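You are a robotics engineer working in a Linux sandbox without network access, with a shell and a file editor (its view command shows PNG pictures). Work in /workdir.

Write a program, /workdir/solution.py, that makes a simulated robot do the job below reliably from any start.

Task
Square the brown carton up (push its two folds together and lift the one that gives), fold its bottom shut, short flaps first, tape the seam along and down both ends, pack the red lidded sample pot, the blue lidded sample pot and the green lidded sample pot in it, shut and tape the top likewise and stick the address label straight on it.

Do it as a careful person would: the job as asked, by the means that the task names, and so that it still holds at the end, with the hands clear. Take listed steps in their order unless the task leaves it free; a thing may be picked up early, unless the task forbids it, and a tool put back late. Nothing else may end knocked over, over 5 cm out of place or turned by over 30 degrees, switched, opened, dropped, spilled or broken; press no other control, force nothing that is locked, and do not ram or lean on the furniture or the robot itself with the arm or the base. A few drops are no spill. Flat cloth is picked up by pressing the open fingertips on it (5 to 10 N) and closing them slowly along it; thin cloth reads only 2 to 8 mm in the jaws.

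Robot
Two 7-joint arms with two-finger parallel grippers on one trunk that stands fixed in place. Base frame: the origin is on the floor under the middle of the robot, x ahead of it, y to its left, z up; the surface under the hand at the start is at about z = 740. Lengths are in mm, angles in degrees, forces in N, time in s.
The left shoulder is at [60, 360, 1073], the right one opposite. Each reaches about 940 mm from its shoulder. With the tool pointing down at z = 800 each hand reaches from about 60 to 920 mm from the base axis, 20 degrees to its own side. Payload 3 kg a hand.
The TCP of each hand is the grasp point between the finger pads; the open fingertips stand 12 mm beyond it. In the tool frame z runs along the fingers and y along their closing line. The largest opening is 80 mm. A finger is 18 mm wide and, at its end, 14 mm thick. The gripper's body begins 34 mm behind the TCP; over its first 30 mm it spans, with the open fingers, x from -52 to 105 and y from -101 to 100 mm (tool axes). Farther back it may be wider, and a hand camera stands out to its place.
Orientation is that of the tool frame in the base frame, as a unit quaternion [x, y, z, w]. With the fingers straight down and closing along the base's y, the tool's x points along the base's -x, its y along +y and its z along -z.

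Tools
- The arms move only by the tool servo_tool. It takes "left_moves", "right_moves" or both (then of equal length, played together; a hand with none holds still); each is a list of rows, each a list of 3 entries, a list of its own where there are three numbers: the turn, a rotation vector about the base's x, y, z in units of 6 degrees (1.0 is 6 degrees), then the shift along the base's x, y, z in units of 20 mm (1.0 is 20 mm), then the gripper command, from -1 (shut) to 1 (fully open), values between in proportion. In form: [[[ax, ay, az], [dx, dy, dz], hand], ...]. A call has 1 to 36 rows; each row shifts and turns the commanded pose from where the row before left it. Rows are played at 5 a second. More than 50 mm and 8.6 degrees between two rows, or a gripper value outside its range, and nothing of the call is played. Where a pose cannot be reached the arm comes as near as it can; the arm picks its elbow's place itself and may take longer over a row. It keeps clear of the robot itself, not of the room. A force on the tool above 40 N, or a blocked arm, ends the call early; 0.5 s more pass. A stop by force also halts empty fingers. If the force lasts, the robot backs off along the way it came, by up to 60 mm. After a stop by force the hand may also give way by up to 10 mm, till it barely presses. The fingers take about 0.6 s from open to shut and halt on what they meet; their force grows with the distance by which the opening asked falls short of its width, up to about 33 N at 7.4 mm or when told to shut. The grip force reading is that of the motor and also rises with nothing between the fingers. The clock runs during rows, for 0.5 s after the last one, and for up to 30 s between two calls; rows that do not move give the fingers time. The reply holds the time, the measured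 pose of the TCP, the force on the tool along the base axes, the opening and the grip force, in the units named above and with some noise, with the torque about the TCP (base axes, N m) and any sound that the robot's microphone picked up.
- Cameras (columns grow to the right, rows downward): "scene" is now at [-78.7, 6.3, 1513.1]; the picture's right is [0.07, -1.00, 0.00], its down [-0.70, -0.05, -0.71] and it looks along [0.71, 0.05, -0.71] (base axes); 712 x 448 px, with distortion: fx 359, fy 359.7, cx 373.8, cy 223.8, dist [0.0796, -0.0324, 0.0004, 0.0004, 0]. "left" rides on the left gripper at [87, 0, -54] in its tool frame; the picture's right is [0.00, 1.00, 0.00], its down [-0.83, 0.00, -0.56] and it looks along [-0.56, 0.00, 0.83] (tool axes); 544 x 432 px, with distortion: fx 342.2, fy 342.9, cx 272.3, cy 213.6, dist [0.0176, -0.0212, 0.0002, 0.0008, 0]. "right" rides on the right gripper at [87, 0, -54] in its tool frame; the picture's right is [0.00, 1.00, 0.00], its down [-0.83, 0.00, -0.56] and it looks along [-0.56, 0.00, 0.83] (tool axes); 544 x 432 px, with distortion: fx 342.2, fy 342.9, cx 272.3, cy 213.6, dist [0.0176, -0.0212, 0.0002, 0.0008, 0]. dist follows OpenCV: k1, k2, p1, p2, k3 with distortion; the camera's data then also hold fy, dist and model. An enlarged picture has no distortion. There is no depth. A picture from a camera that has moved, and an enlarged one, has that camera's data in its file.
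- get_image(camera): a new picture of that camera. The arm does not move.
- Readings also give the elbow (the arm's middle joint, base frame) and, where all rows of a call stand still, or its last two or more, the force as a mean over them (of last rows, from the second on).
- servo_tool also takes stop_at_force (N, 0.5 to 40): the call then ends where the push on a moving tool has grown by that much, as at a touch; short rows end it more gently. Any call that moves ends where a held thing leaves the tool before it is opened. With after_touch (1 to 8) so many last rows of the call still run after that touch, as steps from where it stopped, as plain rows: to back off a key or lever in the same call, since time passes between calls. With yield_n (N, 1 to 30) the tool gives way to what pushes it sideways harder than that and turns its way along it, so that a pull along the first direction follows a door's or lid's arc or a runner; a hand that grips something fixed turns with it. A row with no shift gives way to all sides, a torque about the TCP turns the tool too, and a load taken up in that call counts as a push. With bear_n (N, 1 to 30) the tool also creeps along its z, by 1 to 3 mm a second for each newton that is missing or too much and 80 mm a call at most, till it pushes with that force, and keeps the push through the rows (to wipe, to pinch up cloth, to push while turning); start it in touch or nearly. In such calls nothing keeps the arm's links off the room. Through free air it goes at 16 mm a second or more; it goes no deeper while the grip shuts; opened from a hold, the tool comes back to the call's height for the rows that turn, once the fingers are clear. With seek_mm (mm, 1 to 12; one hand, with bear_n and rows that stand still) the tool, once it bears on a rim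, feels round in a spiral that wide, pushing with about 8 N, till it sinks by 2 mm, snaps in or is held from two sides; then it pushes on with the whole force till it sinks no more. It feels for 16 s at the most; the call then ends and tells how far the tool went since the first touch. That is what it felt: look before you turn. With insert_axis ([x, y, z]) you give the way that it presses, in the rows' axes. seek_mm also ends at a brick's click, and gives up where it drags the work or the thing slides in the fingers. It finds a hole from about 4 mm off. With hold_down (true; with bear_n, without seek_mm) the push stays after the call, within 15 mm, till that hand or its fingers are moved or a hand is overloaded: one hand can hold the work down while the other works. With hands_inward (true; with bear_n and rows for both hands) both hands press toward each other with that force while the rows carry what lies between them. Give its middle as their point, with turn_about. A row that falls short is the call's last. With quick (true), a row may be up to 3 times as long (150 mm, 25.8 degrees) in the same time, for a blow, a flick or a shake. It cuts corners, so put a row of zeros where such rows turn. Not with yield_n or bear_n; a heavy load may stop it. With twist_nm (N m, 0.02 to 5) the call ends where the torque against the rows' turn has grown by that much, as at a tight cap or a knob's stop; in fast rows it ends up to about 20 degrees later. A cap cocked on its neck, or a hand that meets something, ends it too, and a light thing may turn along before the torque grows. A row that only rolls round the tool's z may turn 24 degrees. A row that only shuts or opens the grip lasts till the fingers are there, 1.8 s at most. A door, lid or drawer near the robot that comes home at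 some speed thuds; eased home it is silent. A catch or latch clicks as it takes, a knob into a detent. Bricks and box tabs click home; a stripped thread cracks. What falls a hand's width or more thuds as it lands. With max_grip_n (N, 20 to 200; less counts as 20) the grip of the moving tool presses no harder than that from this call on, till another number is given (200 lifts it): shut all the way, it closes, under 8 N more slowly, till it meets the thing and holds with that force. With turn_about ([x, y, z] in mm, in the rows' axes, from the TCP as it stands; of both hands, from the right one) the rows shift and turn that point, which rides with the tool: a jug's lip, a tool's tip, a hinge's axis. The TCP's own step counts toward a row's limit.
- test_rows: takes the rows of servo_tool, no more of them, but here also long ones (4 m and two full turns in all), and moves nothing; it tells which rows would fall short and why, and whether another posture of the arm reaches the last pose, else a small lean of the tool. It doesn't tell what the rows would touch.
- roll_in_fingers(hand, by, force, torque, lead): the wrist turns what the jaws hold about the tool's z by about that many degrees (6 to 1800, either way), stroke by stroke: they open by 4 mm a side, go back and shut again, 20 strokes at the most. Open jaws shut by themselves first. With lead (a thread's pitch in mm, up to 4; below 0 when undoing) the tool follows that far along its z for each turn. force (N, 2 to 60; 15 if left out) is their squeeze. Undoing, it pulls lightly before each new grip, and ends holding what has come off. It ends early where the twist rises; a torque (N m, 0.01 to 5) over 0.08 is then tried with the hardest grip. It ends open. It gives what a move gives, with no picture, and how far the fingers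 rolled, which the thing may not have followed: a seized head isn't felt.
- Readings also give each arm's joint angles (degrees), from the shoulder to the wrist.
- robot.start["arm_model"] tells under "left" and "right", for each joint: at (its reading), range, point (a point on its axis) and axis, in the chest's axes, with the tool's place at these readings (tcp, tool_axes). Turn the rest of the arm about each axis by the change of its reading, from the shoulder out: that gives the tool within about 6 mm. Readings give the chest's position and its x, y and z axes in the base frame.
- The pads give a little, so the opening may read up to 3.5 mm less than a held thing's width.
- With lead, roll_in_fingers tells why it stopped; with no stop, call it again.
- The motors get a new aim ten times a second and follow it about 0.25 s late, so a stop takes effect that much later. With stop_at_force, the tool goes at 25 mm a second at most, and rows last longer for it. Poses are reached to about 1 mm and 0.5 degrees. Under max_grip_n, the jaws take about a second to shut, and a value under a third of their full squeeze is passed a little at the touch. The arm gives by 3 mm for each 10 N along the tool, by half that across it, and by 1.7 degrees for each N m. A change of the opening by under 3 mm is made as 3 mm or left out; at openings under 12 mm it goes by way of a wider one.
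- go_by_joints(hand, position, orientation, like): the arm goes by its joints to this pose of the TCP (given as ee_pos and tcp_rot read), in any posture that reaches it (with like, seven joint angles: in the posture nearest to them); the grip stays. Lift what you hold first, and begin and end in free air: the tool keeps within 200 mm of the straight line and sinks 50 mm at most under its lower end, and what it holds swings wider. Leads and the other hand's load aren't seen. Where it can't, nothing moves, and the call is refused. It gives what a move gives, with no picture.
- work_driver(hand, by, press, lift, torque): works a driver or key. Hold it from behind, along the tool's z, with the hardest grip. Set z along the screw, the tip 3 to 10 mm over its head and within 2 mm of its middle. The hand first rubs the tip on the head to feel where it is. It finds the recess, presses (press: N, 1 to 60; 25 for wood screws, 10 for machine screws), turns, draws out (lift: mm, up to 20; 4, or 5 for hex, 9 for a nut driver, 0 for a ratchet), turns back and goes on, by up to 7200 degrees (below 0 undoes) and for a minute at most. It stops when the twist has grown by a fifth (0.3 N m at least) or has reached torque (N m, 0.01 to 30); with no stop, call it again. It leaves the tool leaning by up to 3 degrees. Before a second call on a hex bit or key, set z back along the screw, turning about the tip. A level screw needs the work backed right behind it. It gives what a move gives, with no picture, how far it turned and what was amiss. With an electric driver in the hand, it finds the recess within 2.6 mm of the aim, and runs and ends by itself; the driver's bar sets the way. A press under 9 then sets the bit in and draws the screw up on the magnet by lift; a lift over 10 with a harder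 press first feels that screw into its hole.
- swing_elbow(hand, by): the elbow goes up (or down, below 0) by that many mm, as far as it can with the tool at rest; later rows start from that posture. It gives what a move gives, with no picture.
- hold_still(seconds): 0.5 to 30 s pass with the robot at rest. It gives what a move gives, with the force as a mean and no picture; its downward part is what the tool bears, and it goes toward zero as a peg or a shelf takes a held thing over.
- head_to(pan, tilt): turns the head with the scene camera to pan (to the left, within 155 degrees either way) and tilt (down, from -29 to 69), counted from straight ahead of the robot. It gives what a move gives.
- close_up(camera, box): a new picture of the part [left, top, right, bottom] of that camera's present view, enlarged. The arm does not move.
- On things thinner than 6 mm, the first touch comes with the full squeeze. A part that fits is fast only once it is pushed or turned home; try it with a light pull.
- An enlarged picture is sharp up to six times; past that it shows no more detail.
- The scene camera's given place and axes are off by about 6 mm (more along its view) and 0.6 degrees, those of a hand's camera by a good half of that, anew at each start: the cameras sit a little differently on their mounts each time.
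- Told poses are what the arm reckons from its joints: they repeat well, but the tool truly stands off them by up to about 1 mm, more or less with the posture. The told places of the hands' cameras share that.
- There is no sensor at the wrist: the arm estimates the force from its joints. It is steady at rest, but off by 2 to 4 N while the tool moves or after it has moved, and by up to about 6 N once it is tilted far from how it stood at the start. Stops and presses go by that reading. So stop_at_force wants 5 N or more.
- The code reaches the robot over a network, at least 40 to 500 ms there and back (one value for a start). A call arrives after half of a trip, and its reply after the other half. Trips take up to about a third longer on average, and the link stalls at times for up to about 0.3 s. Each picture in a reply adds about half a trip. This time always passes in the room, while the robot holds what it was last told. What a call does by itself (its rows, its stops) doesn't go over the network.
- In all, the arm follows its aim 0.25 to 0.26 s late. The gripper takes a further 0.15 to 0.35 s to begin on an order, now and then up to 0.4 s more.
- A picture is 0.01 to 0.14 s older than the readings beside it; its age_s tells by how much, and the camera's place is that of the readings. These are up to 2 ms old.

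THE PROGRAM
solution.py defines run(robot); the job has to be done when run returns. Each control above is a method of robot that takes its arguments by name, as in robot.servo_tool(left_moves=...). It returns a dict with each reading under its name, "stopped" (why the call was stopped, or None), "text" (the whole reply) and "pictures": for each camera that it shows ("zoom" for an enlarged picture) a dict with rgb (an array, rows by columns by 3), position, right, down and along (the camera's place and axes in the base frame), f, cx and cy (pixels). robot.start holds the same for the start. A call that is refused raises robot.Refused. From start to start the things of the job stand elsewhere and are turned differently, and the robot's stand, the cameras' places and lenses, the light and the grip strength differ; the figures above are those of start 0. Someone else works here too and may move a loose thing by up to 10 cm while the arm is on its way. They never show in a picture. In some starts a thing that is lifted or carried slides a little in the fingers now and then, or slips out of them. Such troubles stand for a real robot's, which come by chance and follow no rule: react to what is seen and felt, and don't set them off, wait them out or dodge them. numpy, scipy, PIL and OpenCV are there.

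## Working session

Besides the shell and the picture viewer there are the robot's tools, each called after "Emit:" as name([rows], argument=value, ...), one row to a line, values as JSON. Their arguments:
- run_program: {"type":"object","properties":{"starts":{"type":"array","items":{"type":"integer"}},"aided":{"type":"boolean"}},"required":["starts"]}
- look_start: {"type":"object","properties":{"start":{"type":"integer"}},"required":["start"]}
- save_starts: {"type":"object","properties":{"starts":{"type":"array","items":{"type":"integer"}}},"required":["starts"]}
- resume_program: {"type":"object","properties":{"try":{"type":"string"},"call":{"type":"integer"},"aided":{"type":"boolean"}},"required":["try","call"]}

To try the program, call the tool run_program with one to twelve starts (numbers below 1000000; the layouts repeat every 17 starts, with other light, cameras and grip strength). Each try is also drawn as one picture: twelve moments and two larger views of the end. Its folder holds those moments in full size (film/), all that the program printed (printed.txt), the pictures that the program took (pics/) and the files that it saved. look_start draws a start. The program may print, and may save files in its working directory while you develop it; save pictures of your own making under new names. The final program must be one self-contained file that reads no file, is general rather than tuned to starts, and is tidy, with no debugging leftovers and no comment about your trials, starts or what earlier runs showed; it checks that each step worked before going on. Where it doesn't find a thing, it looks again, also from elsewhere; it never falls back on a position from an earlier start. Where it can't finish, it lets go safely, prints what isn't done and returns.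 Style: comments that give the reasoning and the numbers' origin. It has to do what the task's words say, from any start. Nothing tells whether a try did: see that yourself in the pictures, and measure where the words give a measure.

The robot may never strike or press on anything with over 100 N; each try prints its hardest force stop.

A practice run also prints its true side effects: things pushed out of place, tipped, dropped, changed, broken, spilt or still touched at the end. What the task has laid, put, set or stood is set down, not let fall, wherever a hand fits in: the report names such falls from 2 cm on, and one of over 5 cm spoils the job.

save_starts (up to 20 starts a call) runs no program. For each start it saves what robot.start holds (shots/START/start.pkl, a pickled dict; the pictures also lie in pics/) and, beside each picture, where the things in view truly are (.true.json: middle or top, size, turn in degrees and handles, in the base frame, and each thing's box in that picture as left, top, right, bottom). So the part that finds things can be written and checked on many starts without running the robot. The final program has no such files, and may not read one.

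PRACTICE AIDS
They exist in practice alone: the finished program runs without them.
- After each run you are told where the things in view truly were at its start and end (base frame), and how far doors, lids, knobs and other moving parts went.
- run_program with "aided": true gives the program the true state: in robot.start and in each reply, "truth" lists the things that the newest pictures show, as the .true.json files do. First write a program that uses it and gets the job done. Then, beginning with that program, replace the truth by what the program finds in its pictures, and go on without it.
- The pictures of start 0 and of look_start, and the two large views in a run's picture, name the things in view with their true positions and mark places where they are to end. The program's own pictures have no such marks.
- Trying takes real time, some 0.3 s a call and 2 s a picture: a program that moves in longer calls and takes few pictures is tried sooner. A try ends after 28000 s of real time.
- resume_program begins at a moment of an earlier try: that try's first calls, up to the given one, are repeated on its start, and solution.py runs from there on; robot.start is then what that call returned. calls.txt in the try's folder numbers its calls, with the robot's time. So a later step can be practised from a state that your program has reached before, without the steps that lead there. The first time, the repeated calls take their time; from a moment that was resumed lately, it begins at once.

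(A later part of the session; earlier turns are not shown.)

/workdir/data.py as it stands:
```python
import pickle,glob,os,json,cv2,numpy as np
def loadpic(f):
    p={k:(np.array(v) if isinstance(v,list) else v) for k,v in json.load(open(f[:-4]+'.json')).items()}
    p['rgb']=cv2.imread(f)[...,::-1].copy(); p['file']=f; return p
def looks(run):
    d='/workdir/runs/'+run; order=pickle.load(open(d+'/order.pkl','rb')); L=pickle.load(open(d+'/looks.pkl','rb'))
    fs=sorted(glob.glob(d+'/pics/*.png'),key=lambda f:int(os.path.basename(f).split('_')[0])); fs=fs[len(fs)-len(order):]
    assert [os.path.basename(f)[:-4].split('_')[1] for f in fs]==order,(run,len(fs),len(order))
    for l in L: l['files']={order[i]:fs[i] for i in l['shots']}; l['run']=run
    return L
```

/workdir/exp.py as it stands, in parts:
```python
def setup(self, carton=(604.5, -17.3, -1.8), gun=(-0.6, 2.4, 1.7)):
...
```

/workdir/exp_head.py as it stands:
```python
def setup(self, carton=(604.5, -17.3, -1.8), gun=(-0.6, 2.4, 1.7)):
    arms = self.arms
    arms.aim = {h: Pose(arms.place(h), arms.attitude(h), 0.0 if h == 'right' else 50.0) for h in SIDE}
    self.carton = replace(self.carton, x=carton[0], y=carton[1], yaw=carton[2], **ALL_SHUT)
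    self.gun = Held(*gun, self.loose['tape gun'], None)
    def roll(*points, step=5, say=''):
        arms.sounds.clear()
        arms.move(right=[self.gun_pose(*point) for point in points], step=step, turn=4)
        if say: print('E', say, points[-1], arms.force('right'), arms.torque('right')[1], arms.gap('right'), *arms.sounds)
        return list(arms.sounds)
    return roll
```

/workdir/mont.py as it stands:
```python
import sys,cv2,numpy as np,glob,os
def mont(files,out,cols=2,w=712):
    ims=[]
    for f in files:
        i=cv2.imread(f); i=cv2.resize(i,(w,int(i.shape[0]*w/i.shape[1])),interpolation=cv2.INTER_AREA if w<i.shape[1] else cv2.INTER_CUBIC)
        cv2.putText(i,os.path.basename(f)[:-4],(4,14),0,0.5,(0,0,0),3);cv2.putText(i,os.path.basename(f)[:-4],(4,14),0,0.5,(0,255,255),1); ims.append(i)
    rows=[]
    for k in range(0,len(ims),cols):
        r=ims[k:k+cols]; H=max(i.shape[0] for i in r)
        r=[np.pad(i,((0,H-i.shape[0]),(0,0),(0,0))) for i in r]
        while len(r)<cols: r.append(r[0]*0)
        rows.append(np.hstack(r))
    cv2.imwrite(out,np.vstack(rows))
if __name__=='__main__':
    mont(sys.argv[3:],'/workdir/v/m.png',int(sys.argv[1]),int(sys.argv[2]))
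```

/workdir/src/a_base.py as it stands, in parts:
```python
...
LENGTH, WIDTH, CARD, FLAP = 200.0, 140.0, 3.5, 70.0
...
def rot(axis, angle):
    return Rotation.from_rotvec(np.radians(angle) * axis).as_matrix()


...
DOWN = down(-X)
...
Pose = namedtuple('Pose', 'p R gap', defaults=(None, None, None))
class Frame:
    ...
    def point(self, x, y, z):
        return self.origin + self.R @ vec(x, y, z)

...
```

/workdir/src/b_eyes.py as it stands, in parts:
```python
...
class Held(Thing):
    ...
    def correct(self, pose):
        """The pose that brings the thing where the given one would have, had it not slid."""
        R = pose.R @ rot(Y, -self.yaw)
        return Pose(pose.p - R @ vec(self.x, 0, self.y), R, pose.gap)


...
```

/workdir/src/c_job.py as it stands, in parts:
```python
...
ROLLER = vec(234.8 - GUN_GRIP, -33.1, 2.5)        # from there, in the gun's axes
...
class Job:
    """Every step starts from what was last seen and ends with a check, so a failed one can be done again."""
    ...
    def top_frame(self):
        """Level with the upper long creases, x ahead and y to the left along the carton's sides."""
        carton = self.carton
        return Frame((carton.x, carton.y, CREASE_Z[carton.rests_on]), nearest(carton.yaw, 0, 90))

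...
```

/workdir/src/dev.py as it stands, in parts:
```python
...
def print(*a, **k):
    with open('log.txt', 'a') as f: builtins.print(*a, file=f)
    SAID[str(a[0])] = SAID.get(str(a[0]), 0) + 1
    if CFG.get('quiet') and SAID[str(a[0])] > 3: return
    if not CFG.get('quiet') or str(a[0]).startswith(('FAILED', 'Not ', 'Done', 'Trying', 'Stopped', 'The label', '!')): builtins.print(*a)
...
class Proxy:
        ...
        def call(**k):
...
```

```bash
cd /workdir && ls runs/110_start29 | head -30; python3 - <<'P'
import pickle,glob
L=pickle.load(open('runs/110_start29/looks.pkl','rb')) if 0 else None
import os
print(sorted(os.listdir('runs/110_start29/pics'))[:400:6])
P
./lg 110_start29 10 40 170; ./lg 110_start30 10 30 170
```

```text
calls.txt
film
film.png
log.txt
looks.pkl
order.pkl
pics
printed.txt
solution.py
state01.pkl
state02.pkl
state03.pkl
state04.pkl
state05.pkl
state06.pkl
state07.pkl
state08.pkl
state09.pkl
state10.pkl
['000_left.json', '003_left.json', '006_zoom.json', '012_left.json', '016_right.json', '023_right.json', '031_right.json', '048_right.json', '070_right.json', '084_right.json', '095_right.json', '108_right.json', '119_zoom.json', '130_zoom.json', '139_right.json', '147_zoom.json', '169_zoom.json', '181_zoom.json', '192_zoom.json', '203_zoom.json', '219_zoom.json', '231_right.json', '245_right.json', '260_right.json', '270_zoom.json', '285_left.json', '295_right.json', '305_left.json', '315_right.json', '323_right.json', '331_right.json', '350_right.json', '360_zoom.json', '370_zoom.json', '378_right.json', '385_zoom.json', '404_zoom.json', '423_zoom.json', '433_left.json', '443_right.json', '454_right.json', '474_scene.json']
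10 shut and tape the top [call 248 t530]
 look shut_in_turn bottom [603.5 -2.9 -3.4 93.1 90. 90. 90. -65.1] err [-0.3 0.1 -0. 0.5 0. 0. -0.3 -1.2] q 0.54
 look hold_seam bottom [603.5 -3.4 -3.3 92.9 90. 90. 41.2 90. ] err [-0.3 -0.4 0. 0.3 0. 0. 0.3 -0.3] q 0.53
 look hold_seam bottom [602.7 -2.8 -3. 93.3 90. 90. 90. 90. ] err [-1.1 0.1 0.2 0.8 0. 0. -0.3 -0.3] q 0.62
 joints right [-33.9, -10.2, 35.9, 126.6, 6.5, 61.9, -1.3] -> [1.4, -8.3, 1.9, 126.8, 0.5, 61.4, 3.1] off [-0.5 -0.1 -0.1] 1.8s 
 find approach tape gun [ 628.6 -366. 2. ] err [-0.4 -0. -0. ] q 0.81 best 0.62
 still tape gun [ 630.7 -366.4 2.3] err [ 1.7 -0.4 0.3] q 0.68 d 2.1
 gun lifted [-0.6 -0.7 0.1] y -0 22.1 FL [-1.5 4.3 17.8] [603.0, -75.0, 797.0]
 gun aside [-1.8 -1. 1.1] y -0 22.1 FL [-2.2 4.4 18.8] [603.0, -75.0, 797.0]
 in hand held [-2.7 0.3 1.9] q 0.54
 roller moved 6.0
Trying again: the tape does not take on the far wall.
 look attempt bottom [603.1 -2. -3.5 92.5 86.6 86.3 41.6 40.8] err [-0.4 -0.1 0. 0.2 -1.8 -2.1 0.9 1.1] q 0.49
 look hold_seam bottom [603.5 -3.1 -3.4 92.6 90. 90. 41.3 90. ] err [-0.3 -1.1 -0. 0. 0. 0. 0.4 -0.3] q 0.50
 look hold_seam bottom [602.9 -2.8 -3. 93.1 90. 90. 90. 90. ] err [-0.9 -0.1 0.1 0.8 0. 0. -0.3 -0.3] q 0.62
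 find approach tape gun [ 633.9 -365.2 2. ] err [-0.1 -0.2 0. ] q 0.80 best 0.72
 still tape gun [ 636.4 -365.3 2.3] err [ 2.4 -0.3 0.3] q 0.74 d 2.5
 gun lifted [-1. -0. 0.2] y -0 22.1 FL [-2.4 5.4 23.5] [603.0, -75.0, 797.0]
 gun aside [-1.7 -0.7 1. ] y -0 22.1 FL [-1.7 5. 23.1] [603.0, -75.0, 797.0]
 in hand held [-3.4 -1.5 1.5] q 0.52
 roller moved 3.0
 heard 347 ('lay_strip', 1469) snap, rip
! slid gun mid [-5.8 -0.5 1.9] y 2 22.4 FL [-2.4 3.9 23. ] [603.0, -75.0, 797.0]
 heard 356 ('lay_strip', 1481) snap
 gun aside [-5.8 -0.7 1.6] y 0 22.1 FL [-4.7 2.6 25.4] [604.0, -75.0, 797.0]
 in hand held [-7.7 -0.5 1.8] q 0.57
 roller moved 1.9
 joints left [-103.0, 30.4, 109.1, 125.3, -30.9, 68.6, 21.1] -> [10.4, -8.4, -12.2, 126.6, -2.3, 61.8, -0.4] off [0.8 0.1 0.2] 4.7s 
Trying again: the tape does not take on the far wall.
 look attempt bottom [604. -2.7 -3.1 93. 90. 90. 90. 90. ] err [-0.5 0.1 -0. 0.3 0. 0. -0.3 -0.1] q 0.44
 look hold_seam bottom [604.6 -3.4 -3. 92.5 90. 90. 87.4 90. ] err [-0.2 -0.5 -0.1 0.4 0.1 0.1 -2.8 -0.2] q 0.44
 look hold_seam bottom [604.3 -3. -2.8 92.8 90. 90. 90. 90. ] err [-0.7 0.1 0.1 0.7 0.1 0.1 -0.2 -0.2] q 0.49
 joints right [-34.3, -10.4, 36.0, 126.8, 7.3, 61.7, -2.1] -> [1.8, -8.2, 1.5, 126.7, 0.4, 61.5, 3.1] off [-0.1 0.1 -0.3] 1.9s 
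 find approach tape gun [ 636.5 -366. 2. ] err [-0.5 0. -0. ] q 0.81 best 0.75
 still tape gun [ 638.4 -366.1 2.3] err [ 1.4 -0.1 0.3] q 0.68 d 2.0
 gun lifted [-1.4 -0.7 0.3] y 1 22.1 FL [-2.8 5.6 16.2] [604.0, -75.0, 797.0]
 gun aside [-1.9 -0. 1.8] y -0 22.1 FL [-2.3 4.6 15.8] [604.0, -75.0, 797.0]
 in hand held [-2.2 0.6 1.7] q 0.56
 roller moved 5.8
 joints left [32.5, -10.0, -33.5, 126.6, -5.6, 62.0, 2.1] -> [2.5, -8.5, -4.6, 127.1, -1.0, 61.1, -1.5] off [ 0.3 0.4 -0.7] 1.8s 
10 shut and tape the top [call 245 t534]
 look shut_in_turn bottom [603.8 -18.9 -2.6 92.9 90. 90. 90. -64.8] err [-0.2 -0. -0.2 0.5 0. 0. -0.3 -1.7] q 0.49
 look hold_seam bottom [603.8 -18.9 -2.6 93.6 90. 90. 40.2 90. ] err [-0.6 0.1 -0.3 1. 0. 0. -0.3 -0.3] q 0.51
 look hold_seam bottom [603.1 -19.8 -1.9 92.8 90. 90. 90. 90. ] err [-1.2 -0.6 0.1 0.4 0. 0. -0.3 -0.3] q 0.58
 find approach tape gun [ 592.9 -383.2 0.6] err [-1.1 -0.2 -0.4] q 0.77 best 0.75
 still tape gun [ 595.2 -383. 1. ] err [ 1.2 0. -0. ] q 0.67 d 2.3
 gun lifted [-3.1 -0.3 0.9] y 0 22.0 FL [ 0.4 0.7 19.6] [605.0, -91.0, 797.0]
 gun aside [-3.6 1.1 1.2] y -0 22.0 FL [ 0. 0.8 20.5] [605.0, -91.0, 797.0]
 in hand held [-4.2 2.3 1.8] q 0.55
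! roller moved 7.7
 heard 291 ('lay_strip', 1469) snap, rip
 gun mid [-5.6 0.4 1.7] y -0 22.0 FL [ 1.6 -1.9 18.5] [605.0, -91.0, 797.0]
 heard 301 ('lay_strip', 1481) snap
 gun aside [-5.8 1.1 1.7] y -0 22.0 FL [-0.8 -1.4 17. ] [605.0, -91.0, 797.0]
 in hand held [-6.5 5. 1.7] q 0.40
 roller moved 2.2
 heard 306 ('lay_strip', 1469) snap, rip
 gun mid [-7. 0.8 1.8] y -0 22.0 FL [ 0. -2. 17.1] [605.0, -91.0, 797.0]
 heard 314 ('lay_strip', 1481) snap
 gun aside [-7.7 0.6 1.8] y -0 22.0 FL [ 1.4 -2.6 16.1] [606.0, -91.0, 797.0]
 in hand held [-9.9 7.6 1.5] q 0.44
 roller moved 1.9
 joints left [-101.6, 33.0, 108.7, 125.0, -33.3, 70.1, 23.1] -> [12.3, -8.5, -14.0, 126.7, -2.7, 61.7, -0.2] off [ 0.5 0.2 -0.1] 4.3s 
Trying again: the tape does not run along the seam from wall to wall in one piece.
 look attempt bottom [603.8 -18.7 -2. 93.4 90. 90. 90. 90. ] err [-0.7 0.2 -0.1 1.1 0. 0. -0.3 -0.1] q 0.41
 look hold_seam bottom [604.3 -18.8 -2.2 93.6 90. 90. 90. 90. ] err [-0.7 0.2 -0.5 1.1 0.1 0.1 -0.2 -0.2] q 0.42
 look hold_seam bottom [604.1 -19.3 -1.6 92.6 90. 90. 90. 86.3] err [-0.9 -0.3 0.1 0.1 0.1 0.1 -0.2 -3.9] q 0.52
 find approach tape gun [ 585.4 -377.7 0.4] err [-0.6 0.3 0.4] q 0.75 best 0.75
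 still tape gun [ 588.1 -376.8 0.6] err [2.1 1.2 0.6] q 0.70 d 2.8
! slid gun lifted [-6.7 0.9 5.5] y -0 22.0 FL [ 0.7 0.3 18.5] [606.0, -91.0, 797.0]
```

```bash
cd /workdir && python3 - <<'P'
from PIL import Image
import glob
fs=sorted(glob.glob('runs/110_start29/pics/*.png'))
names=[f.split('/')[-1] for f in fs]
print([n for n in names if 270<int(n[:3])<345])
P
```

```text
['271_left.png', '272_right.png', '285_left.png', '286_right.png', '287_zoom.png', '295_right.png', '296_zoom.png', '298_right.png', '305_left.png', '306_zoom.png', '308_left.png', '315_right.png', '316_zoom.png', '318_right.png', '323_right.png', '325_right.png', '329_right.png', '331_right.png', '332_zoom.png']
```

View /workdir/runs/110_start29/pics/323_right.png

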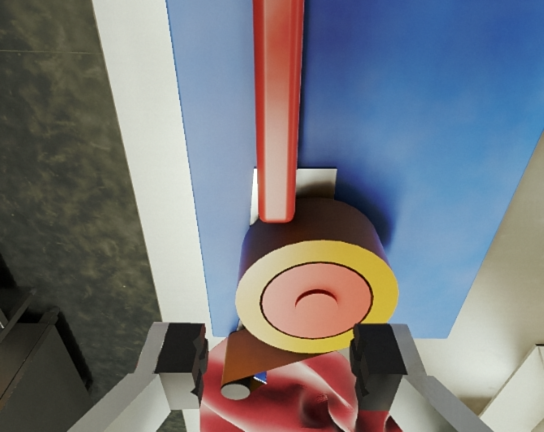

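View /workdir/runs/110_start29/pics/332_zoom.png

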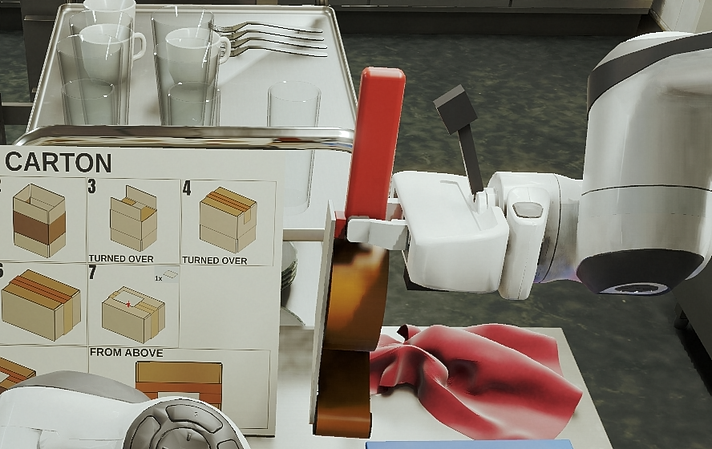

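```bash
cd /workdir && cat exp_head.py > exp.py && cat >> exp.py <<'P'
def seal(self):
    roll = setup(self, (602.7,-2.8,-3.0), (-2.7,0.3,1.9))
    for l, x in ((15, 108), (8, 108), (0, 108), (20, 110)):
        print('E ---- lean', l)
        roll((126, 30, l), (126, -42, l), step=20, say='free')
        roll((x + 4, -42, l), say='push')
        roll((x, -42, l), say='push')
        roll((x, -26, l), say='up')
        roll((x, -12, l), say='up')
        roll((125, -8, l), say='off')
        roll((124, 10, -5), (113, 19, -15), (101, 19, -15), (99, 9, -15), (85, 9, -15), say='land')
        roll((60, 9, -15), say='top')
        roll((60, 130, -10), step=20, say='part')
        roll((126, 60, l), step=20)
Job.seal = seal
P
./mk from 110:29 10 stop=11 tries=1 quiet exp=1
```

```text
resume 110_start29 call 248
```

Emit:
resume_program(try="110_start29", call=289, aided=false)

```text
start 29: the program ran to its end; ended at 691 s after 40 calls; force stops 0; side effects: wc gun is still touched; wc carton back top is still touched; wc carton front top is still touched; picture: runs/111_start29/film.png
truly, at the start (base frame, mm): brown carton middle [693.0, 78.0, 742.0], turned -85.0 degrees; red lidded sample pot middle [580.0, -227.0, 770.0], turned -88.0 degrees; brown carton inside top [643.0, 73.0, 813.0], turned -85.0 degrees; blue lidded sample pot middle [660.0, -224.0, 770.0], turned -88.0 degrees; green lidded sample pot middle [739.0, -222.0, 770.0], turned -88.0 degrees; address label middle [728.0, 318.0, 823.0], turned -111.0 degrees; label feeder middle [758.0, 306.0, 785.0], turned -111.0 degrees; red tape gun middle [701.0, -348.0, 777.0], turned 2.0 degrees; label board middle [743.0, 312.0, 744.0], turned -111.0 degrees; sample board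 middle [708.0, -308.0, 744.0], turned -88.0 degrees; brown carton right bottom flap middle [621.0, -99.0, 744.0], turned to -0.0 degrees (shut 90.0, open 0.0); brown carton back bottom flap middle [614.0, -70.0, 751.0], turned to 0.0 degrees (shut 90.0, open 0.0); brown carton left bottom flap middle [603.0, 100.0, 748.0], turned to 0.0 degrees (shut 90.0, open 0.0); brown carton left wall middle [690.0, 108.0, 748.0], turned to 2.0 degrees (shut 90.0, open 0.0); brown carton front bottom flap middle [602.0, 70.0, 742.0], turned to 0.0 degrees (shut 90.0, open 0.0); brown carton right wall middle [708.0, -92.0, 744.0], turned to 2.0 degrees (shut 90.0, open 0.0)
truly, at the end (base frame, mm): brown carton middle [603.0, -75.0, 797.0], turned 177.0 degrees; brown carton inside top [607.0, -3.0, 748.0], turned 177.0 degrees; address label middle [728.0, 318.0, 823.0], turned -111.0 degrees; brown carton right top flap middle [538.0, 2.0, 849.0], turned to 90.0 degrees (shut 90.0, open 0.0); red tape gun middle [728.0, -7.0, 1065.0], turned -4.0 degrees; brown carton back top flap middle [602.0, 33.0, 853.0], turned to 90.3 degrees (shut 90.0, open 0.0); brown carton right wall middle [502.0, 3.0, 797.0], turned to 87.3 degrees (shut 90.0, open 0.0); brown carton front top flap middle [605.0, -39.0, 853.0], turned to 90.3 degrees (shut 90.0, open 0.0); brown carton back wall middle [604.0, 69.0, 797.0], turned to 92.7 degrees (shut 90.0, open 0.0); brown carton left top flap middle [670.0, -8.0, 849.0], turned to 90.0 degrees (shut 90.0, open 0.0); brown carton back bottom flap middle [602.0, 33.0, 742.0], turned to 90.0 degrees (shut 90.0, open 0.0); brown carton front bottom flap middle [605.0, -39.0, 742.0], turned to 90.0 degrees (shut 90.0, open 0.0); brown carton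 left bottom flap middle [670.0, -8.0, 745.0], turned to 89.7 degrees (shut 90.0, open 0.0); brown carton left wall middle [705.0, -9.0, 797.0], turned to 87.3 degrees (shut 90.0, open 0.0); sample board middle [708.0, -309.0, 744.0], turned -89.0 degrees; label feeder middle [758.0, 306.0, 785.0], turned -111.0 degrees
truly, parts that move: brown carton right bottom flap turns from 90 (shut) to 0 (open) degrees: -0 at the start, -0 to 172 on the way, 89.7 at the end; brown carton back bottom flap turns from 90 (shut) to 0 (open) degrees: 0 at the start, 0 to 90.4 on the way, 90 at the end; brown carton left bottom flap turns from 90 (shut) to 0 (open) degrees: 0 at the start, 0 to 172 on the way, 89.7 at the end; brown carton left wall turns from 90 (shut) to 0 (open) degrees: 2 at the start, 2 to 135 on the way, 87.3 at the end; brown carton front bottom flap turns from 90 (shut) to 0 (open) degrees: 0 at the start, -0.3 to 90.3 on the way, 90 at the end; brown carton right wall turns from 90 (shut) to 0 (open) degrees: 2 at the start, 2 to 135 on the way, 87.3 at the end; brown carton back wall turns from 90 (shut) to 0 (open) degrees: 178 at the start, 45 to 178 on the way, 92.7 at the end; brown carton left top flap turns from 90 (shut) to 0 (open) degrees: 0 at the start, -107.7 to 137.2 on the way, 90 at the end
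```

```bash
cd /workdir && cat runs/111*/log.txt | cut -c1-150
```

```text
10 shut and tape the top [call 248 t614]
E ---- lean 15
E free (126, -42, 15) [-1.1  1.7 -4.7] -0.12 22.1
E push (112, -42, 15) [ 4.5  0.9 -5. ] -0.85 22.1
E push (108, -42, 15) [ 4.4  0.9 -4.7] -0.77 22.4
E up (108, -26, 15) [ 2.1  1.3 -6.6] -0.93 22.4
E up (108, -12, 15) [ 2.2  0.7 -5.7] -0.84 22.4
E off (125, -8, 15) [-2.4  0.4 -5. ] -0.36 22.1
E land (85, 9, -15) [0.9 1.4 1.5] 0.18 22.1 rip
E top (60, 9, -15) [ 0.   1.9 -0.5] 0.08 22.1 rip
   heard 257 ('seal', 24)  snap
E part (60, 130, -10) [-1.1  1.3 -6.4] -0.31 22.1 snap
E ---- lean 8
E free (126, -42, 8) [-1.9  1.7 -5.2] -0.11 22.1
E push (112, -42, 8) [ 3.   1.4 -4. ] -0.67 22.1
E push (108, -42, 8) [ 3.6  1.1 -4.9] -0.99 22.4
E up (108, -26, 8) [ 3.8  0.6 -6. ] -0.71 22.4
E up (108, -12, 8) [ 2.4  2.2 -5.6] -0.72 22.4
E off (125, -8, 8) [-1.7  2.6 -4.8] -0.19 22.1
E land (85, 9, -15) [1.9 1.8 1.7] 0.07 22.1 rip
E top (60, 9, -15) [ 1.5  1.2 -0.6] 0.29 22.1 rip
   heard 267 ('seal', 24)  snap
E part (60, 130, -10) [-1.   2.4 -4.5] -0.19 22.1 snap
E ---- lean 0
E free (126, -42, 0) [-0.7  0.6 -3.3] -0.08 22.1
E push (112, -42, 0) [ 4.   0.5 -5.1] -0.84 22.1
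E push (108, -42, 0) [ 4.4  0.6 -5. ] -0.67 22.4
E up (108, -26, 0) [ 3.1  0.4 -6.3] -0.62 22.4
E up (108, -12, 0) [ 3.3  1.5 -6.1] -0.69 22.4
E off (125, -8, 0) [-1.4  1.2 -3.9] -0.29 22.1
E land (85, 9, -15) [1.9 1.2 0.5] 0.08 22.1 rip
E top (60, 9, -15) [3.3 2.  2.2] 0.07 22.1 rip
   heard 277 ('seal', 24)  snap
E part (60, 130, -10) [-0.3  0.2 -5. ] -0.23 22.1 snap
E ---- lean 20
E free (126, -42, 20) [-1.3  2.  -4.5] -0.04 22.1
E push (114, -42, 20) [ 3.3  2.3 -4.3] -0.61 22.1
E push (110, -42, 20) [ 5.3  1.1 -5.1] -0.75 22.1
E up (110, -26, 20) [ 1.2  1.5 -6.1] -0.58 22.1
E up (110, -12, 20) [ 0.7  1.2 -6.5] -0.66 22.1
E off (125, -8, 20) [-1.   0.6 -5.1] -0.13 22.1
E land (85, 9, -15) [1.  1.8 1. ] 0.14 22.1 rip
E top (60, 9, -15) [ 0.7  1.3 -1.7] 0.04 22.1 rip
   heard 287 ('seal', 24)  snap
E part (60, 130, -10) [-1.9  0.7 -5.4] -0.08 22.1 snap
   fmax 20 7 
```

```bash
cd /workdir && ls runs/111_start29 runs/111_start29/film; cat tails.py
```

```text
runs/111_start29:
calls.txt
film
film.png
log.txt
pics
printed.txt
solution.py
state10.pkl

runs/111_start29/film:
00_0s.png
01_36s.png
02_69s.png
03_96s.png
04_128s.png
05_167s.png
06_228s.png
07_286s.png
08_360s.png
09_459s.png
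10_569s.png
11_691s.png
from data import *
from mont import mont
import sys
fs=[]
for r in sys.argv[1:]:
  L=looks(r)
  S=[l for l in L if l['who'][-2:]==['seal','look'] and 'zoom' in l['files']]+[l for l in L if l['who'][-2:]==['turn_over','look'] and 'zoom' in l['files']][1:2]
  for l in sorted(S,key=lambda l:l['n']):
    im=cv2.imread(l['files']['zoom']); h,w=im.shape[:2]
    im=np.uint8(255*(im[int(h*.12):,int(w*.3):int(w*.7)]/255.)**0.55)
    f='v/%s_%d.png'%(r.replace('_start','s'),l['n']); cv2.imwrite(f,im); fs.append(f)
mont(fs,'v/m.png',min(len(fs),12),min(200,1800//min(len(fs),12)))
```

View /workdir/runs/111_start29/film.png

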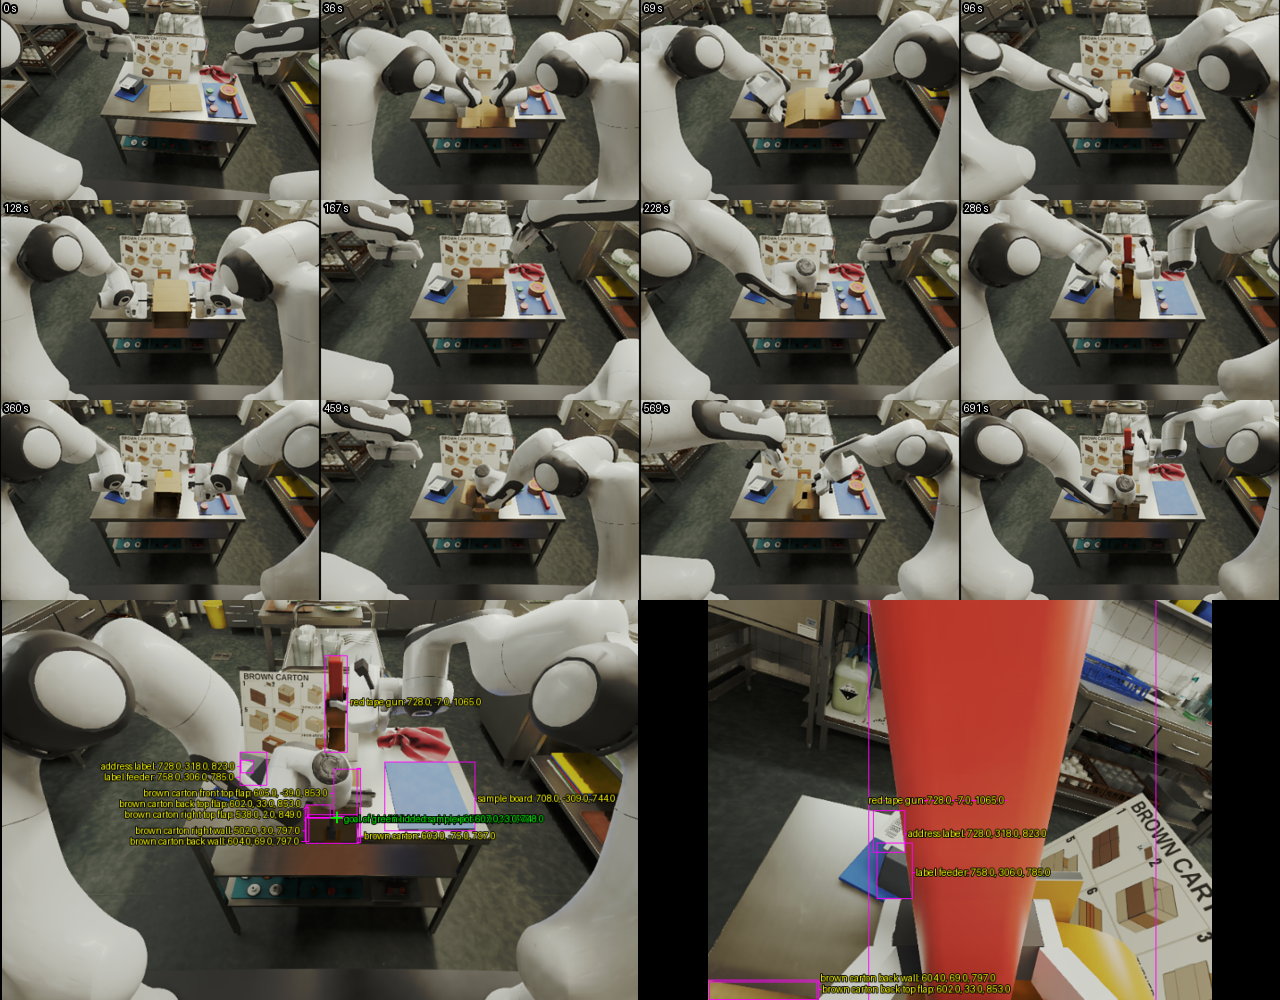

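```bash
cd /workdir && cat >> exp_head.py <<'P'
def gun_pose(self, x, z, lean, yaw=0.0, y=0.0):
    frame = self.top_frame()
    gun = frame.R @ rot(Z, yaw) @ rot(-Y, lean) @ np.column_stack([-Z, X, -Y])
    return self.gun.correct(Pose(frame.point(x, y, z + CARD / 2) - gun @ ROLLER, gun @ DOWN))
Job.gun_pose = gun_pose
P
cat exp_head.py > exp.py && cat >> exp.py <<'P'
def seal(self):
    roll = setup(self, (602.7,-2.8,-3.0), (-2.7,0.3,1.9))
    for l, x, w in ((0, 108, 3.3), (0, 108, 7), (0, 108, -3), (-10, 108, 3.3), (-20, 108, 3.3)):
        print('E ---- lean', l, 'yaw', w)
        roll((126, 30, l, w), (126, -42, l, w), step=20, say='free')
        roll((x + 6, -42, l, w), say='push')
        roll((x + 3, -42, l, w), say='push')
        roll((x, -42, l, w), say='push')
        roll((x, -12, l, w), say='up')
        roll((125, -8, l, w))
        roll((124, 10, -5), (113, 19, -15), (101, 19, -15), (99, 9, -15), (85, 9, -15), say='land')
        roll((60, 130, -10), step=20, say='part')
        roll((126, 60, l), step=20)
Job.seal = seal
P
./mk from 110:29 10 stop=11 tries=1 quiet exp=1
```

```text
resume 110_start29 call 248
```

Emit:
resume_program(try="110_start29", call=289, aided=false)

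```text
start 29: the program ran to its end; ended at 695 s after 45 calls; force stops 0; side effects: wc gun is still touched; wc carton back top is still touched; wc carton front top is still touched; picture: runs/112_start29/film.png
truly, at the start (base frame, mm): brown carton middle [693.0, 78.0, 742.0], turned -85.0 degrees; red lidded sample pot middle [580.0, -227.0, 770.0], turned -88.0 degrees; brown carton inside top [643.0, 73.0, 813.0], turned -85.0 degrees; blue lidded sample pot middle [660.0, -224.0, 770.0], turned -88.0 degrees; green lidded sample pot middle [739.0, -222.0, 770.0], turned -88.0 degrees; address label middle [728.0, 318.0, 823.0], turned -111.0 degrees; label feeder middle [758.0, 306.0, 785.0], turned -111.0 degrees; red tape gun middle [701.0, -348.0, 777.0], turned 2.0 degrees; label board middle [743.0, 312.0, 744.0], turned -111.0 degrees; sample board middle [708.0, -308.0, 744.0], turned -88.0 degrees; brown carton right bottom flap middle [621.0, -99.0, 744.0], turned to -0.0 degrees (shut 90.0, open 0.0); brown carton back bottom flap middle [614.0, -70.0, 751.0], turned to 0.0 degrees (shut 90.0, open 0.0); brown carton left bottom flap middle [603.0, 100.0, 748.0], turned to 0.0 degrees (shut 90.0, open 0.0); brown carton left wall middle [690.0, 108.0, 748.0], turned to 2.0 degrees (shut 90.0, open 0.0); brown carton front bottom flap middle [602.0, 70.0, 742.0], turned to 0.0 degrees (shut 90.0, open 0.0); brown carton right wall middle [708.0, -92.0, 744.0], turned to 2.0 degrees (shut 90.0, open 0.0)
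truly, at the end (base frame, mm): brown carton middle [603.0, -75.0, 797.0], turned 177.0 degrees; address label middle [728.0, 318.0, 823.0], turned -111.0 degrees; brown carton right top flap middle [538.0, 2.0, 849.0], turned to 90.0 degrees (shut 90.0, open 0.0); red tape gun middle [822.0, -14.0, 1029.0], turned 178.0 degrees; brown carton back top flap middle [602.0, 33.0, 853.0], turned to 90.3 degrees (shut 90.0, open 0.0); brown carton right wall middle [502.0, 3.0, 797.0], turned to 87.3 degrees (shut 90.0, open 0.0); brown carton front top flap middle [605.0, -39.0, 853.0], turned to 90.3 degrees (shut 90.0, open 0.0); brown carton back wall middle [604.0, 69.0, 797.0], turned to 92.7 degrees (shut 90.0, open 0.0); brown carton left top flap middle [670.0, -8.0, 849.0], turned to 90.0 degrees (shut 90.0, open 0.0); brown carton left wall middle [705.0, -9.0, 797.0], turned to 87.3 degrees (shut 90.0, open 0.0); carton leaflet middle [978.0, 117.0, 873.0], turned -91.0 degrees; sample board middle [708.0, -309.0, 744.0], turned -89.0 degrees; label feeder middle [758.0, 306.0, 785.0], turned -111.0 degrees; label board middle [743.0, 312.0, 744.0], turned -111.0 degrees; highball glass middle [1229.0, 3.0, 912.0], turned 0.0 degrees
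truly, parts that move: brown carton right bottom flap turns from 90 (shut) to 0 (open) degrees: -0 at the start, -0 to -0 on the way, -0 at the end; brown carton back bottom flap turns from 90 (shut) to 0 (open) degrees: 0 at the start, 0 to 0 on the way, 0 at the end; brown carton left bottom flap turns from 90 (shut) to 0 (open) degrees: 0 at the start, 0 to 0 on the way, 0 at the end; brown carton left wall turns from 90 (shut) to 0 (open) degrees: 2 at the start, 2 to 87.3 on the way, 87.3 at the end; brown carton front bottom flap turns from 90 (shut) to 0 (open) degrees: 0 at the start, 0 to 0 on the way, 0 at the end; brown carton right wall turns from 90 (shut) to 0 (open) degrees: 2 at the start, 2 to 87.3 on the way, 87.3 at the end; brown carton right top flap turns from 90 (shut) to 0 (open) degrees: 90 at the start, 90 to 90 on the way, 90 at the end; brown carton back top flap turns from 90 (shut) to 0 (open) degrees: 90.3 at the start, 90.3 to 90.3 on the way, 90.3 at the end
```

```bash
cd /workdir && cat runs/112*/log.txt | grep -v heard | cut -c1-150
```

```text
10 shut and tape the top [call 248 t614]
E ---- lean 0 yaw 3.3
E free (126, -42, 0, 3.3) [-0.3  3.  -4.6] -0.12 22.1
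E push (114, -42, 0, 3.3) [ 3.6  2.2 -5.1] -0.54 22.1
E push (111, -42, 0, 3.3) [ 4.5  1.6 -5.1] -0.81 22.1
E push (108, -42, 0, 3.3) [ 4.2  1.8 -4.5] -0.88 22.4
E up (108, -12, 0, 3.3) [ 2.1  2.3 -6.4] -0.82 22.4
E land (85, 9, -15) [0.7 1.1 1.7] 0.24 22.1 rip
E part (60, 130, -10) [-0.5  2.  -4.6] -0.11 22.1 snap
E ---- lean 0 yaw 7
E free (126, -42, 0, 7) [-0.8  1.6 -5.7] -0.24 22.1
E push (114, -42, 0, 7) [ 3.1  1.1 -6.1] -0.53 22.1
E push (111, -42, 0, 7) [ 3.9  1.  -6. ] -0.77 22.1
E push (108, -42, 0, 7) [ 3.9  1.4 -5.6] -0.75 22.4
E up (108, -12, 0, 7) [ 0.7  2.3 -6.9] -0.63 22.4
E land (85, 9, -15) [0.8 3.  2. ] 0.18 22.1 rip
E part (60, 130, -10) [-1.6  0.8 -5.1] -0.43 22.1 snap
E ---- lean 0 yaw -3
E free (126, -42, 0, -3) [ 0.1  1.3 -3.3] -0.14 22.1
E push (114, -42, 0, -3) [ 4.4  2.4 -5.5] -0.54 22.1
E push (111, -42, 0, -3) [ 4.3  1.2 -4.6] -0.58 22.4
E push (108, -42, 0, -3) [ 3.9  1.8 -4. ] -0.87 22.6
E up (108, -12, 0, -3) [ 1.9  1.1 -5.8] -0.72 22.6
E land (85, 9, -15) [1.8 0.7 1.3] 0.19 22.1 rip
E part (60, 130, -10) [-1.   3.2 -6. ] -0.15 22.1 snap
E ---- lean -10 yaw 3.3
E free (126, -42, -10, 3.3) [-1.   0.  -4.7] -0.19 22.1
E push (114, -42, -10, 3.3) [ 4.   1.5 -5.6] -0.84 22.1
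E push (111, -42, -10, 3.3) [ 5.2  1.8 -4.6] -0.78 22.1
E push (108, -42, -10, 3.3) [ 5.7  1.6 -4. ] -0.83 22.6
E up (108, -12, -10, 3.3) [ 3.5  1.2 -5.7] -0.78 22.6
E land (85, 9, -15) [-0.2  2.   2.3] 0.17 22.1 rip
E part (60, 130, -10) [-0.4  1.7 -5.2] -0.18 22.1 snap
E ---- lean -20 yaw 3.3
E free (126, -42, -20, 3.3) [-0.4  1.3 -4.5] -0.28 22.1
E push (114, -42, -20, 3.3) [ 4.2  1.3 -4.7] -0.87 22.1
E push (111, -42, -20, 3.3) [ 4.8  1.6 -4.9] -0.96 22.4
E push (108, -42, -20, 3.3) [ 4.6  1.7 -5.5] -0.86 22.6
E up (108, -12, -20, 3.3) [ 0.4  2.6 -6. ] -0.66 22.6
E land (85, 9, -15) [1.5 1.6 1.1] 0.09 22.1 rip
E part (60, 130, -10) [-1.4  2.6 -3.9] -0.35 22.1 snap
   fmax 20 7 
```

```bash
cd /workdir && cat exp_head.py > exp.py && cat >> exp.py <<'P'
def seal(self):
    roll = setup(self, (602.7,-2.8,-3.0), (-2.7,0.3,1.9))
    def land():
        roll((124, 10, -15), (113, 19, -15), (101, 19, -15), (99, 9, -15), (85, 9, -15), say='land')
        roll((60, 130, -10), step=20, say='part')
        roll((126, 60, -10), step=20)
    for l, x in ((-20, 110), (-10, 110)):
        print('E ---- down, lean', l)
        roll((126, 30, l), (126, -12, l), step=20, say='free')
        roll((x, -12, l), say='push')
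        roll((x, -18, l), say='down')
        roll((x, -30, l), say='down')
        roll((x, -42, l), say='down')
        roll((x, -12, l), say='up')
        roll((x, -16, l), say='down')
        roll((125, -8, l))
        land()
    for l, x in ((-20, 110), (-10, 110)):
        print('E ---- saw, lean', l)
        roll((126, 30, l), (126, -30, l), step=20, say='free')
        for z in (-42, -27, -12):
            roll((118, z + 10, l), (x, z, l), step=3, say='dab')
        roll((125, -8, l))
        land()
Job.seal = seal
P
./mk from 110:29 10 stop=11 tries=1 quiet exp=1
```

```text
resume 110_start29 call 248
```

Emit:
resume_program(try="110_start29", call=289, aided=false)

```text
start 29: the program ran to its end; ended at 691 s after 38 calls; force stops 0; side effects: wc gun is still touched; wc carton back top is still touched; wc carton front top is still touched; picture: runs/113_start29/film.png
truly, at the start (base frame, mm): brown carton middle [693.0, 78.0, 742.0], turned -85.0 degrees; red lidded sample pot middle [580.0, -227.0, 770.0], turned -88.0 degrees; brown carton inside top [643.0, 73.0, 813.0], turned -85.0 degrees; blue lidded sample pot middle [660.0, -224.0, 770.0], turned -88.0 degrees; green lidded sample pot middle [739.0, -222.0, 770.0], turned -88.0 degrees; address label middle [728.0, 318.0, 823.0], turned -111.0 degrees; label feeder middle [758.0, 306.0, 785.0], turned -111.0 degrees; red tape gun middle [701.0, -348.0, 777.0], turned 2.0 degrees; label board middle [743.0, 312.0, 744.0], turned -111.0 degrees; sample board middle [708.0, -308.0, 744.0], turned -88.0 degrees; brown carton right bottom flap middle [621.0, -99.0, 744.0], turned to -0.0 degrees (shut 90.0, open 0.0); brown carton back bottom flap middle [614.0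, -70.0, 751.0], turned to 0.0 degrees (shut 90.0, open 0.0); brown carton left bottom flap middle [603.0, 100.0, 748.0], turned to 0.0 degrees (shut 90.0, open 0.0); brown carton left wall middle [690.0, 108.0, 748.0], turned to 2.0 degrees (shut 90.0, open 0.0); brown carton front bottom flap middle [602.0, 70.0, 742.0], turned to 0.0 degrees (shut 90.0, open 0.0); brown carton right wall middle [708.0, -92.0, 744.0], turned to 2.0 degrees (shut 90.0, open 0.0)
truly, at the end (base frame, mm): brown carton middle [603.0, -75.0, 797.0], turned 177.0 degrees; address label middle [728.0, 318.0, 823.0], turned -111.0 degrees; brown carton right top flap middle [538.0, 2.0, 849.0], turned to 90.0 degrees (shut 90.0, open 0.0); red tape gun middle [800.0, -13.0, 1043.0], turned 180.0 degrees; brown carton back top flap middle [602.0, 33.0, 853.0], turned to 90.3 degrees (shut 90.0, open 0.0); brown carton right wall middle [502.0, 3.0, 797.0], turned to 87.3 degrees (shut 90.0, open 0.0); brown carton front top flap middle [605.0, -39.0, 853.0], turned to 90.3 degrees (shut 90.0, open 0.0); brown carton back wall middle [604.0, 69.0, 797.0], turned to 92.7 degrees (shut 90.0, open 0.0); brown carton left top flap middle [670.0, -9.0, 849.0], turned to 90.0 degrees (shut 90.0, open 0.0); brown carton left wall middle [705.0, -9.0, 797.0], turned to 87.3 degrees (shut 90.0, open 0.0); carton leaflet middle [978.0, 117.0, 873.0], turned -91.0 degrees; sample board middle [708.0, -309.0, 744.0], turned -89.0 degrees; label feeder middle [758.0, 306.0, 785.0], turned -111.0 degrees; label board middle [743.0, 312.0, 744.0], turned -111.0 degrees
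truly, parts that move: brown carton right bottom flap turns from 90 (shut) to 0 (open) degrees: -0 at the start, -0 to -0 on the way, -0 at the end; brown carton back bottom flap turns from 90 (shut) to 0 (open) degrees: 0 at the start, 0 to 0 on the way, 0 at the end; brown carton left bottom flap turns from 90 (shut) to 0 (open) degrees: 0 at the start, 0 to 0 on the way, 0 at the end; brown carton left wall turns from 90 (shut) to 0 (open) degrees: 2 at the start, 2 to 87.3 on the way, 87.3 at the end; brown carton front bottom flap turns from 90 (shut) to 0 (open) degrees: 0 at the start, 0 to 0 on the way, 0 at the end; brown carton right wall turns from 90 (shut) to 0 (open) degrees: 2 at the start, 2 to 87.3 on the way, 87.3 at the end; brown carton right top flap turns from 90 (shut) to 0 (open) degrees: 90 at the start, 90 to 90 on the way, 90 at the end; brown carton back top flap turns from 90 (shut) to 0 (open) degrees: 90.3 at the start, 90.3 to 90.3 on the way, 90.3 at the end
```

```bash
cd /workdir && cat runs/113*/log.txt | grep -v heard | cut -c1-150
```

```text
10 shut and tape the top [call 248 t614]
E ---- down, lean -20
E free (126, -12, -20) [-0.7  1.9 -5.1] -0.31 22.1
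E push (110, -12, -20) [ 4.1  1.2 -4.5] -0.75 22.4
E down (110, -18, -20) [ 2.3  1.2 -3.4] -0.54 22.4
E down (110, -30, -20) [ 2.   1.  -4.8] -0.71 22.4
E down (110, -42, -20) [ 2.8  1.4 -4.2] -0.94 22.4
E up (110, -12, -20) [ 2.1  0.7 -5.8] -0.92 22.4
E down (110, -16, -20) [ 1.7  0.4 -4.2] -0.7 22.4
E land (85, 9, -15) [0.3 0.3 2.6] 0.16 22.1 rip
E part (60, 130, -10) [-1.3  0.5 -4.9] -0.26 22.1 snap
E ---- down, lean -10
E free (126, -12, -10) [-0.8  1.4 -4.5] -0.23 22.1
E push (110, -12, -10) [ 3.8  1.2 -5.3] -0.84 22.1
E down (110, -18, -10) [ 2.4  1.  -4.4] -0.76 22.1
E down (110, -30, -10) [ 3.   1.3 -3.1] -0.9 22.1
E down (110, -42, -10) [ 3.8  0.4 -2.4] -0.66 22.1
E up (110, -12, -10) [ 2.5  1.9 -5.4] -0.53 22.4
E down (110, -16, -10) [ 1.7  1.8 -4.3] -0.61 22.4
E land (85, 9, -15) [1.4 2.1 1.6] 0.13 22.1 rip
E part (60, 130, -10) [-0.2 -0.9 -4.9] -0.03 22.1 snap
E ---- saw, lean -20
E free (126, -30, -20) [-0.7  2.4 -3.9] -0.12 22.1
E dab (110, -42, -20) [ 3.7  1.5 -2.5] -0.8 22.4
E dab (110, -27, -20) [ 4.8  0.2 -3.7] -0.74 22.4
E dab (110, -12, -20) [ 4.   2.  -3.1] -0.78 22.4
E land (85, 9, -15) [1.2 1.4 1.7] 0.3 22.1 rip
E part (60, 130, -10) [-0.4  2.8 -4.7] -0.09 22.1 snap
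E ---- saw, lean -10
E free (126, -30, -10) [-1.7  1.8 -4.9] -0.12 22.1
E dab (110, -42, -10) [ 2.9  1.1 -4.1] -0.74 22.4
E dab (110, -27, -10) [ 4.9  1.  -4.4] -0.75 22.4
E dab (110, -12, -10) [ 4.3  1.3 -4.7] -0.86 22.6
E land (85, 9, -15) [1.3 1.8 2.1] 0.31 22.1 rip
E part (60, 130, -10) [-0.2 -0.1 -4.5] -0.22 22.1 snap
   fmax 20 7 
```

```bash
cd /workdir && cat exp_head.py > exp.py && cat >> exp.py <<'P'
def seal(self):
    roll = setup(self, (602.7,-2.8,-3.0), (-2.7,0.3,1.9))
    def still(p, say): roll(p, p, p, p, p, say=say)
    print('E --- top threshold')
    roll((85, 30, -15), (85, 15, -15)); still((85, 15, -15), 'free')
    for z in (14, 13.3, 12.6, 12, 11.4, 10.8, 10.2, 9.5):
        still((85, z, -15), 'top')
    roll((60, 130, -10), step=20, say='part')
    roll((126, 60, -10), step=20)
    l = -15
    roll((126, 30, l), (126, -35, l), (120, -35, l), step=20); still((119, -35, l), 'free')
    for x in (116, 114, 112, 110, 106, 102, 98, 94, 90, 86, 82):
        still((x, -35, l), 'wall')
    roll((126, -35, l), say='off')
    self.arms.call('close_up', camera='scene', box=[330, 90, 490, 230])
Job.seal = seal
P
./mk from 110:29 10 stop=11 tries=1 quiet exp=1
```

```text
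resume 110_start29 call 248
```

Emit:
resume_program(try="110_start29", call=289, aided=false)

```text
start 29: the program ran to its end; ended at 662 s after 27 calls; force stops 0; side effects: wc gun is still touched; wc carton back top is still touched; wc carton front top is still touched; picture: runs/114_start29/film.png
truly, at the start (base frame, mm): brown carton middle [693.0, 78.0, 742.0], turned -85.0 degrees; red lidded sample pot middle [580.0, -227.0, 770.0], turned -88.0 degrees; brown carton inside top [643.0, 73.0, 813.0], turned -85.0 degrees; blue lidded sample pot middle [660.0, -224.0, 770.0], turned -88.0 degrees; green lidded sample pot middle [739.0, -222.0, 770.0], turned -88.0 degrees; address label middle [728.0, 318.0, 823.0], turned -111.0 degrees; label feeder middle [758.0, 306.0, 785.0], turned -111.0 degrees; red tape gun middle [701.0, -348.0, 777.0], turned 2.0 degrees; label board middle [743.0, 312.0, 744.0], turned -111.0 degrees; sample board middle [708.0, -308.0, 744.0], turned -88.0 degrees; brown carton right bottom flap middle [621.0, -99.0, 744.0], turned to -0.0 degrees (shut 90.0, open 0.0); brown carton back bottom flap middle [614.0, -70.0, 751.0], turned to 0.0 degrees (shut 90.0, open 0.0); brown carton left bottom flap middle [603.0, 100.0, 748.0], turned to 0.0 degrees (shut 90.0, open 0.0); brown carton left wall middle [690.0, 108.0, 748.0], turned to 2.0 degrees (shut 90.0, open 0.0); brown carton front bottom flap middle [602.0, 70.0, 742.0], turned to 0.0 degrees (shut 90.0, open 0.0); brown carton right wall middle [708.0, -92.0, 744.0], turned to 2.0 degrees (shut 90.0, open 0.0)
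truly, at the end (base frame, mm): brown carton middle [603.0, -75.0, 797.0], turned 177.0 degrees; address label middle [728.0, 318.0, 823.0], turned -111.0 degrees; brown carton right top flap middle [538.0, 2.0, 849.0], turned to 90.0 degrees (shut 90.0, open 0.0); red tape gun middle [813.0, -15.0, 939.0], turned 177.0 degrees; brown carton back top flap middle [602.0, 33.0, 853.0], turned to 90.3 degrees (shut 90.0, open 0.0); brown carton right wall middle [502.0, 3.0, 797.0], turned to 87.3 degrees (shut 90.0, open 0.0); brown carton front top flap middle [605.0, -39.0, 853.0], turned to 90.3 degrees (shut 90.0, open 0.0); brown carton back wall middle [605.0, 69.0, 797.0], turned to 92.7 degrees (shut 90.0, open 0.0); brown carton left top flap middle [670.0, -8.0, 849.0], turned to 90.0 degrees (shut 90.0, open 0.0); brown carton left wall middle [705.0, -9.0, 797.0], turned to 87.3 degrees (shut 90.0, open 0.0); carton leaflet middle [978.0, 117.0, 873.0], turned -91.0 degrees; label feeder middle [758.0, 306.0, 785.0], turned -111.0 degrees; sample board middle [708.0, -309.0, 744.0], turned -89.0 degrees; label board middle [743.0, 312.0, 744.0], turned -111.0 degrees; wine red napkin middle [993.0, -306.0, 756.0], its own corners [[950.0, -198.0, 741.0], [1083.0, -252.0, 748.0], [1036.0, -420.0, 741.0], [880.0, -366.0, 741.0]], 38% lying open; highball glass middle [1229.0, 3.0, 912.0], turned 0.0 degrees
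truly, parts that move: brown carton right bottom flap turns from 90 (shut) to 0 (open) degrees: -0 at the start, -0 to -0 on the way, -0 at the end; brown carton back bottom flap turns from 90 (shut) to 0 (open) degrees: 0 at the start, 0 to 0 on the way, 0 at the end; brown carton left bottom flap turns from 90 (shut) to 0 (open) degrees: 0 at the start, 0 to 0 on the way, 0 at the end; brown carton left wall turns from 90 (shut) to 0 (open) degrees: 2 at the start, 2 to 87.3 on the way, 87.3 at the end; brown carton front bottom flap turns from 90 (shut) to 0 (open) degrees: 0 at the start, 0 to 0 on the way, 0 at the end; brown carton right wall turns from 90 (shut) to 0 (open) degrees: 2 at the start, 2 to 87.3 on the way, 87.3 at the end; brown carton right top flap turns from 90 (shut) to 0 (open) degrees: 90 at the start, 90 to 90 on the way, 90 at the end; brown carton back top flap turns from 90 (shut) to 0 (open) degrees: 90.3 at the start, 90.3 to 90.3 on the way, 90.3 at the end
```

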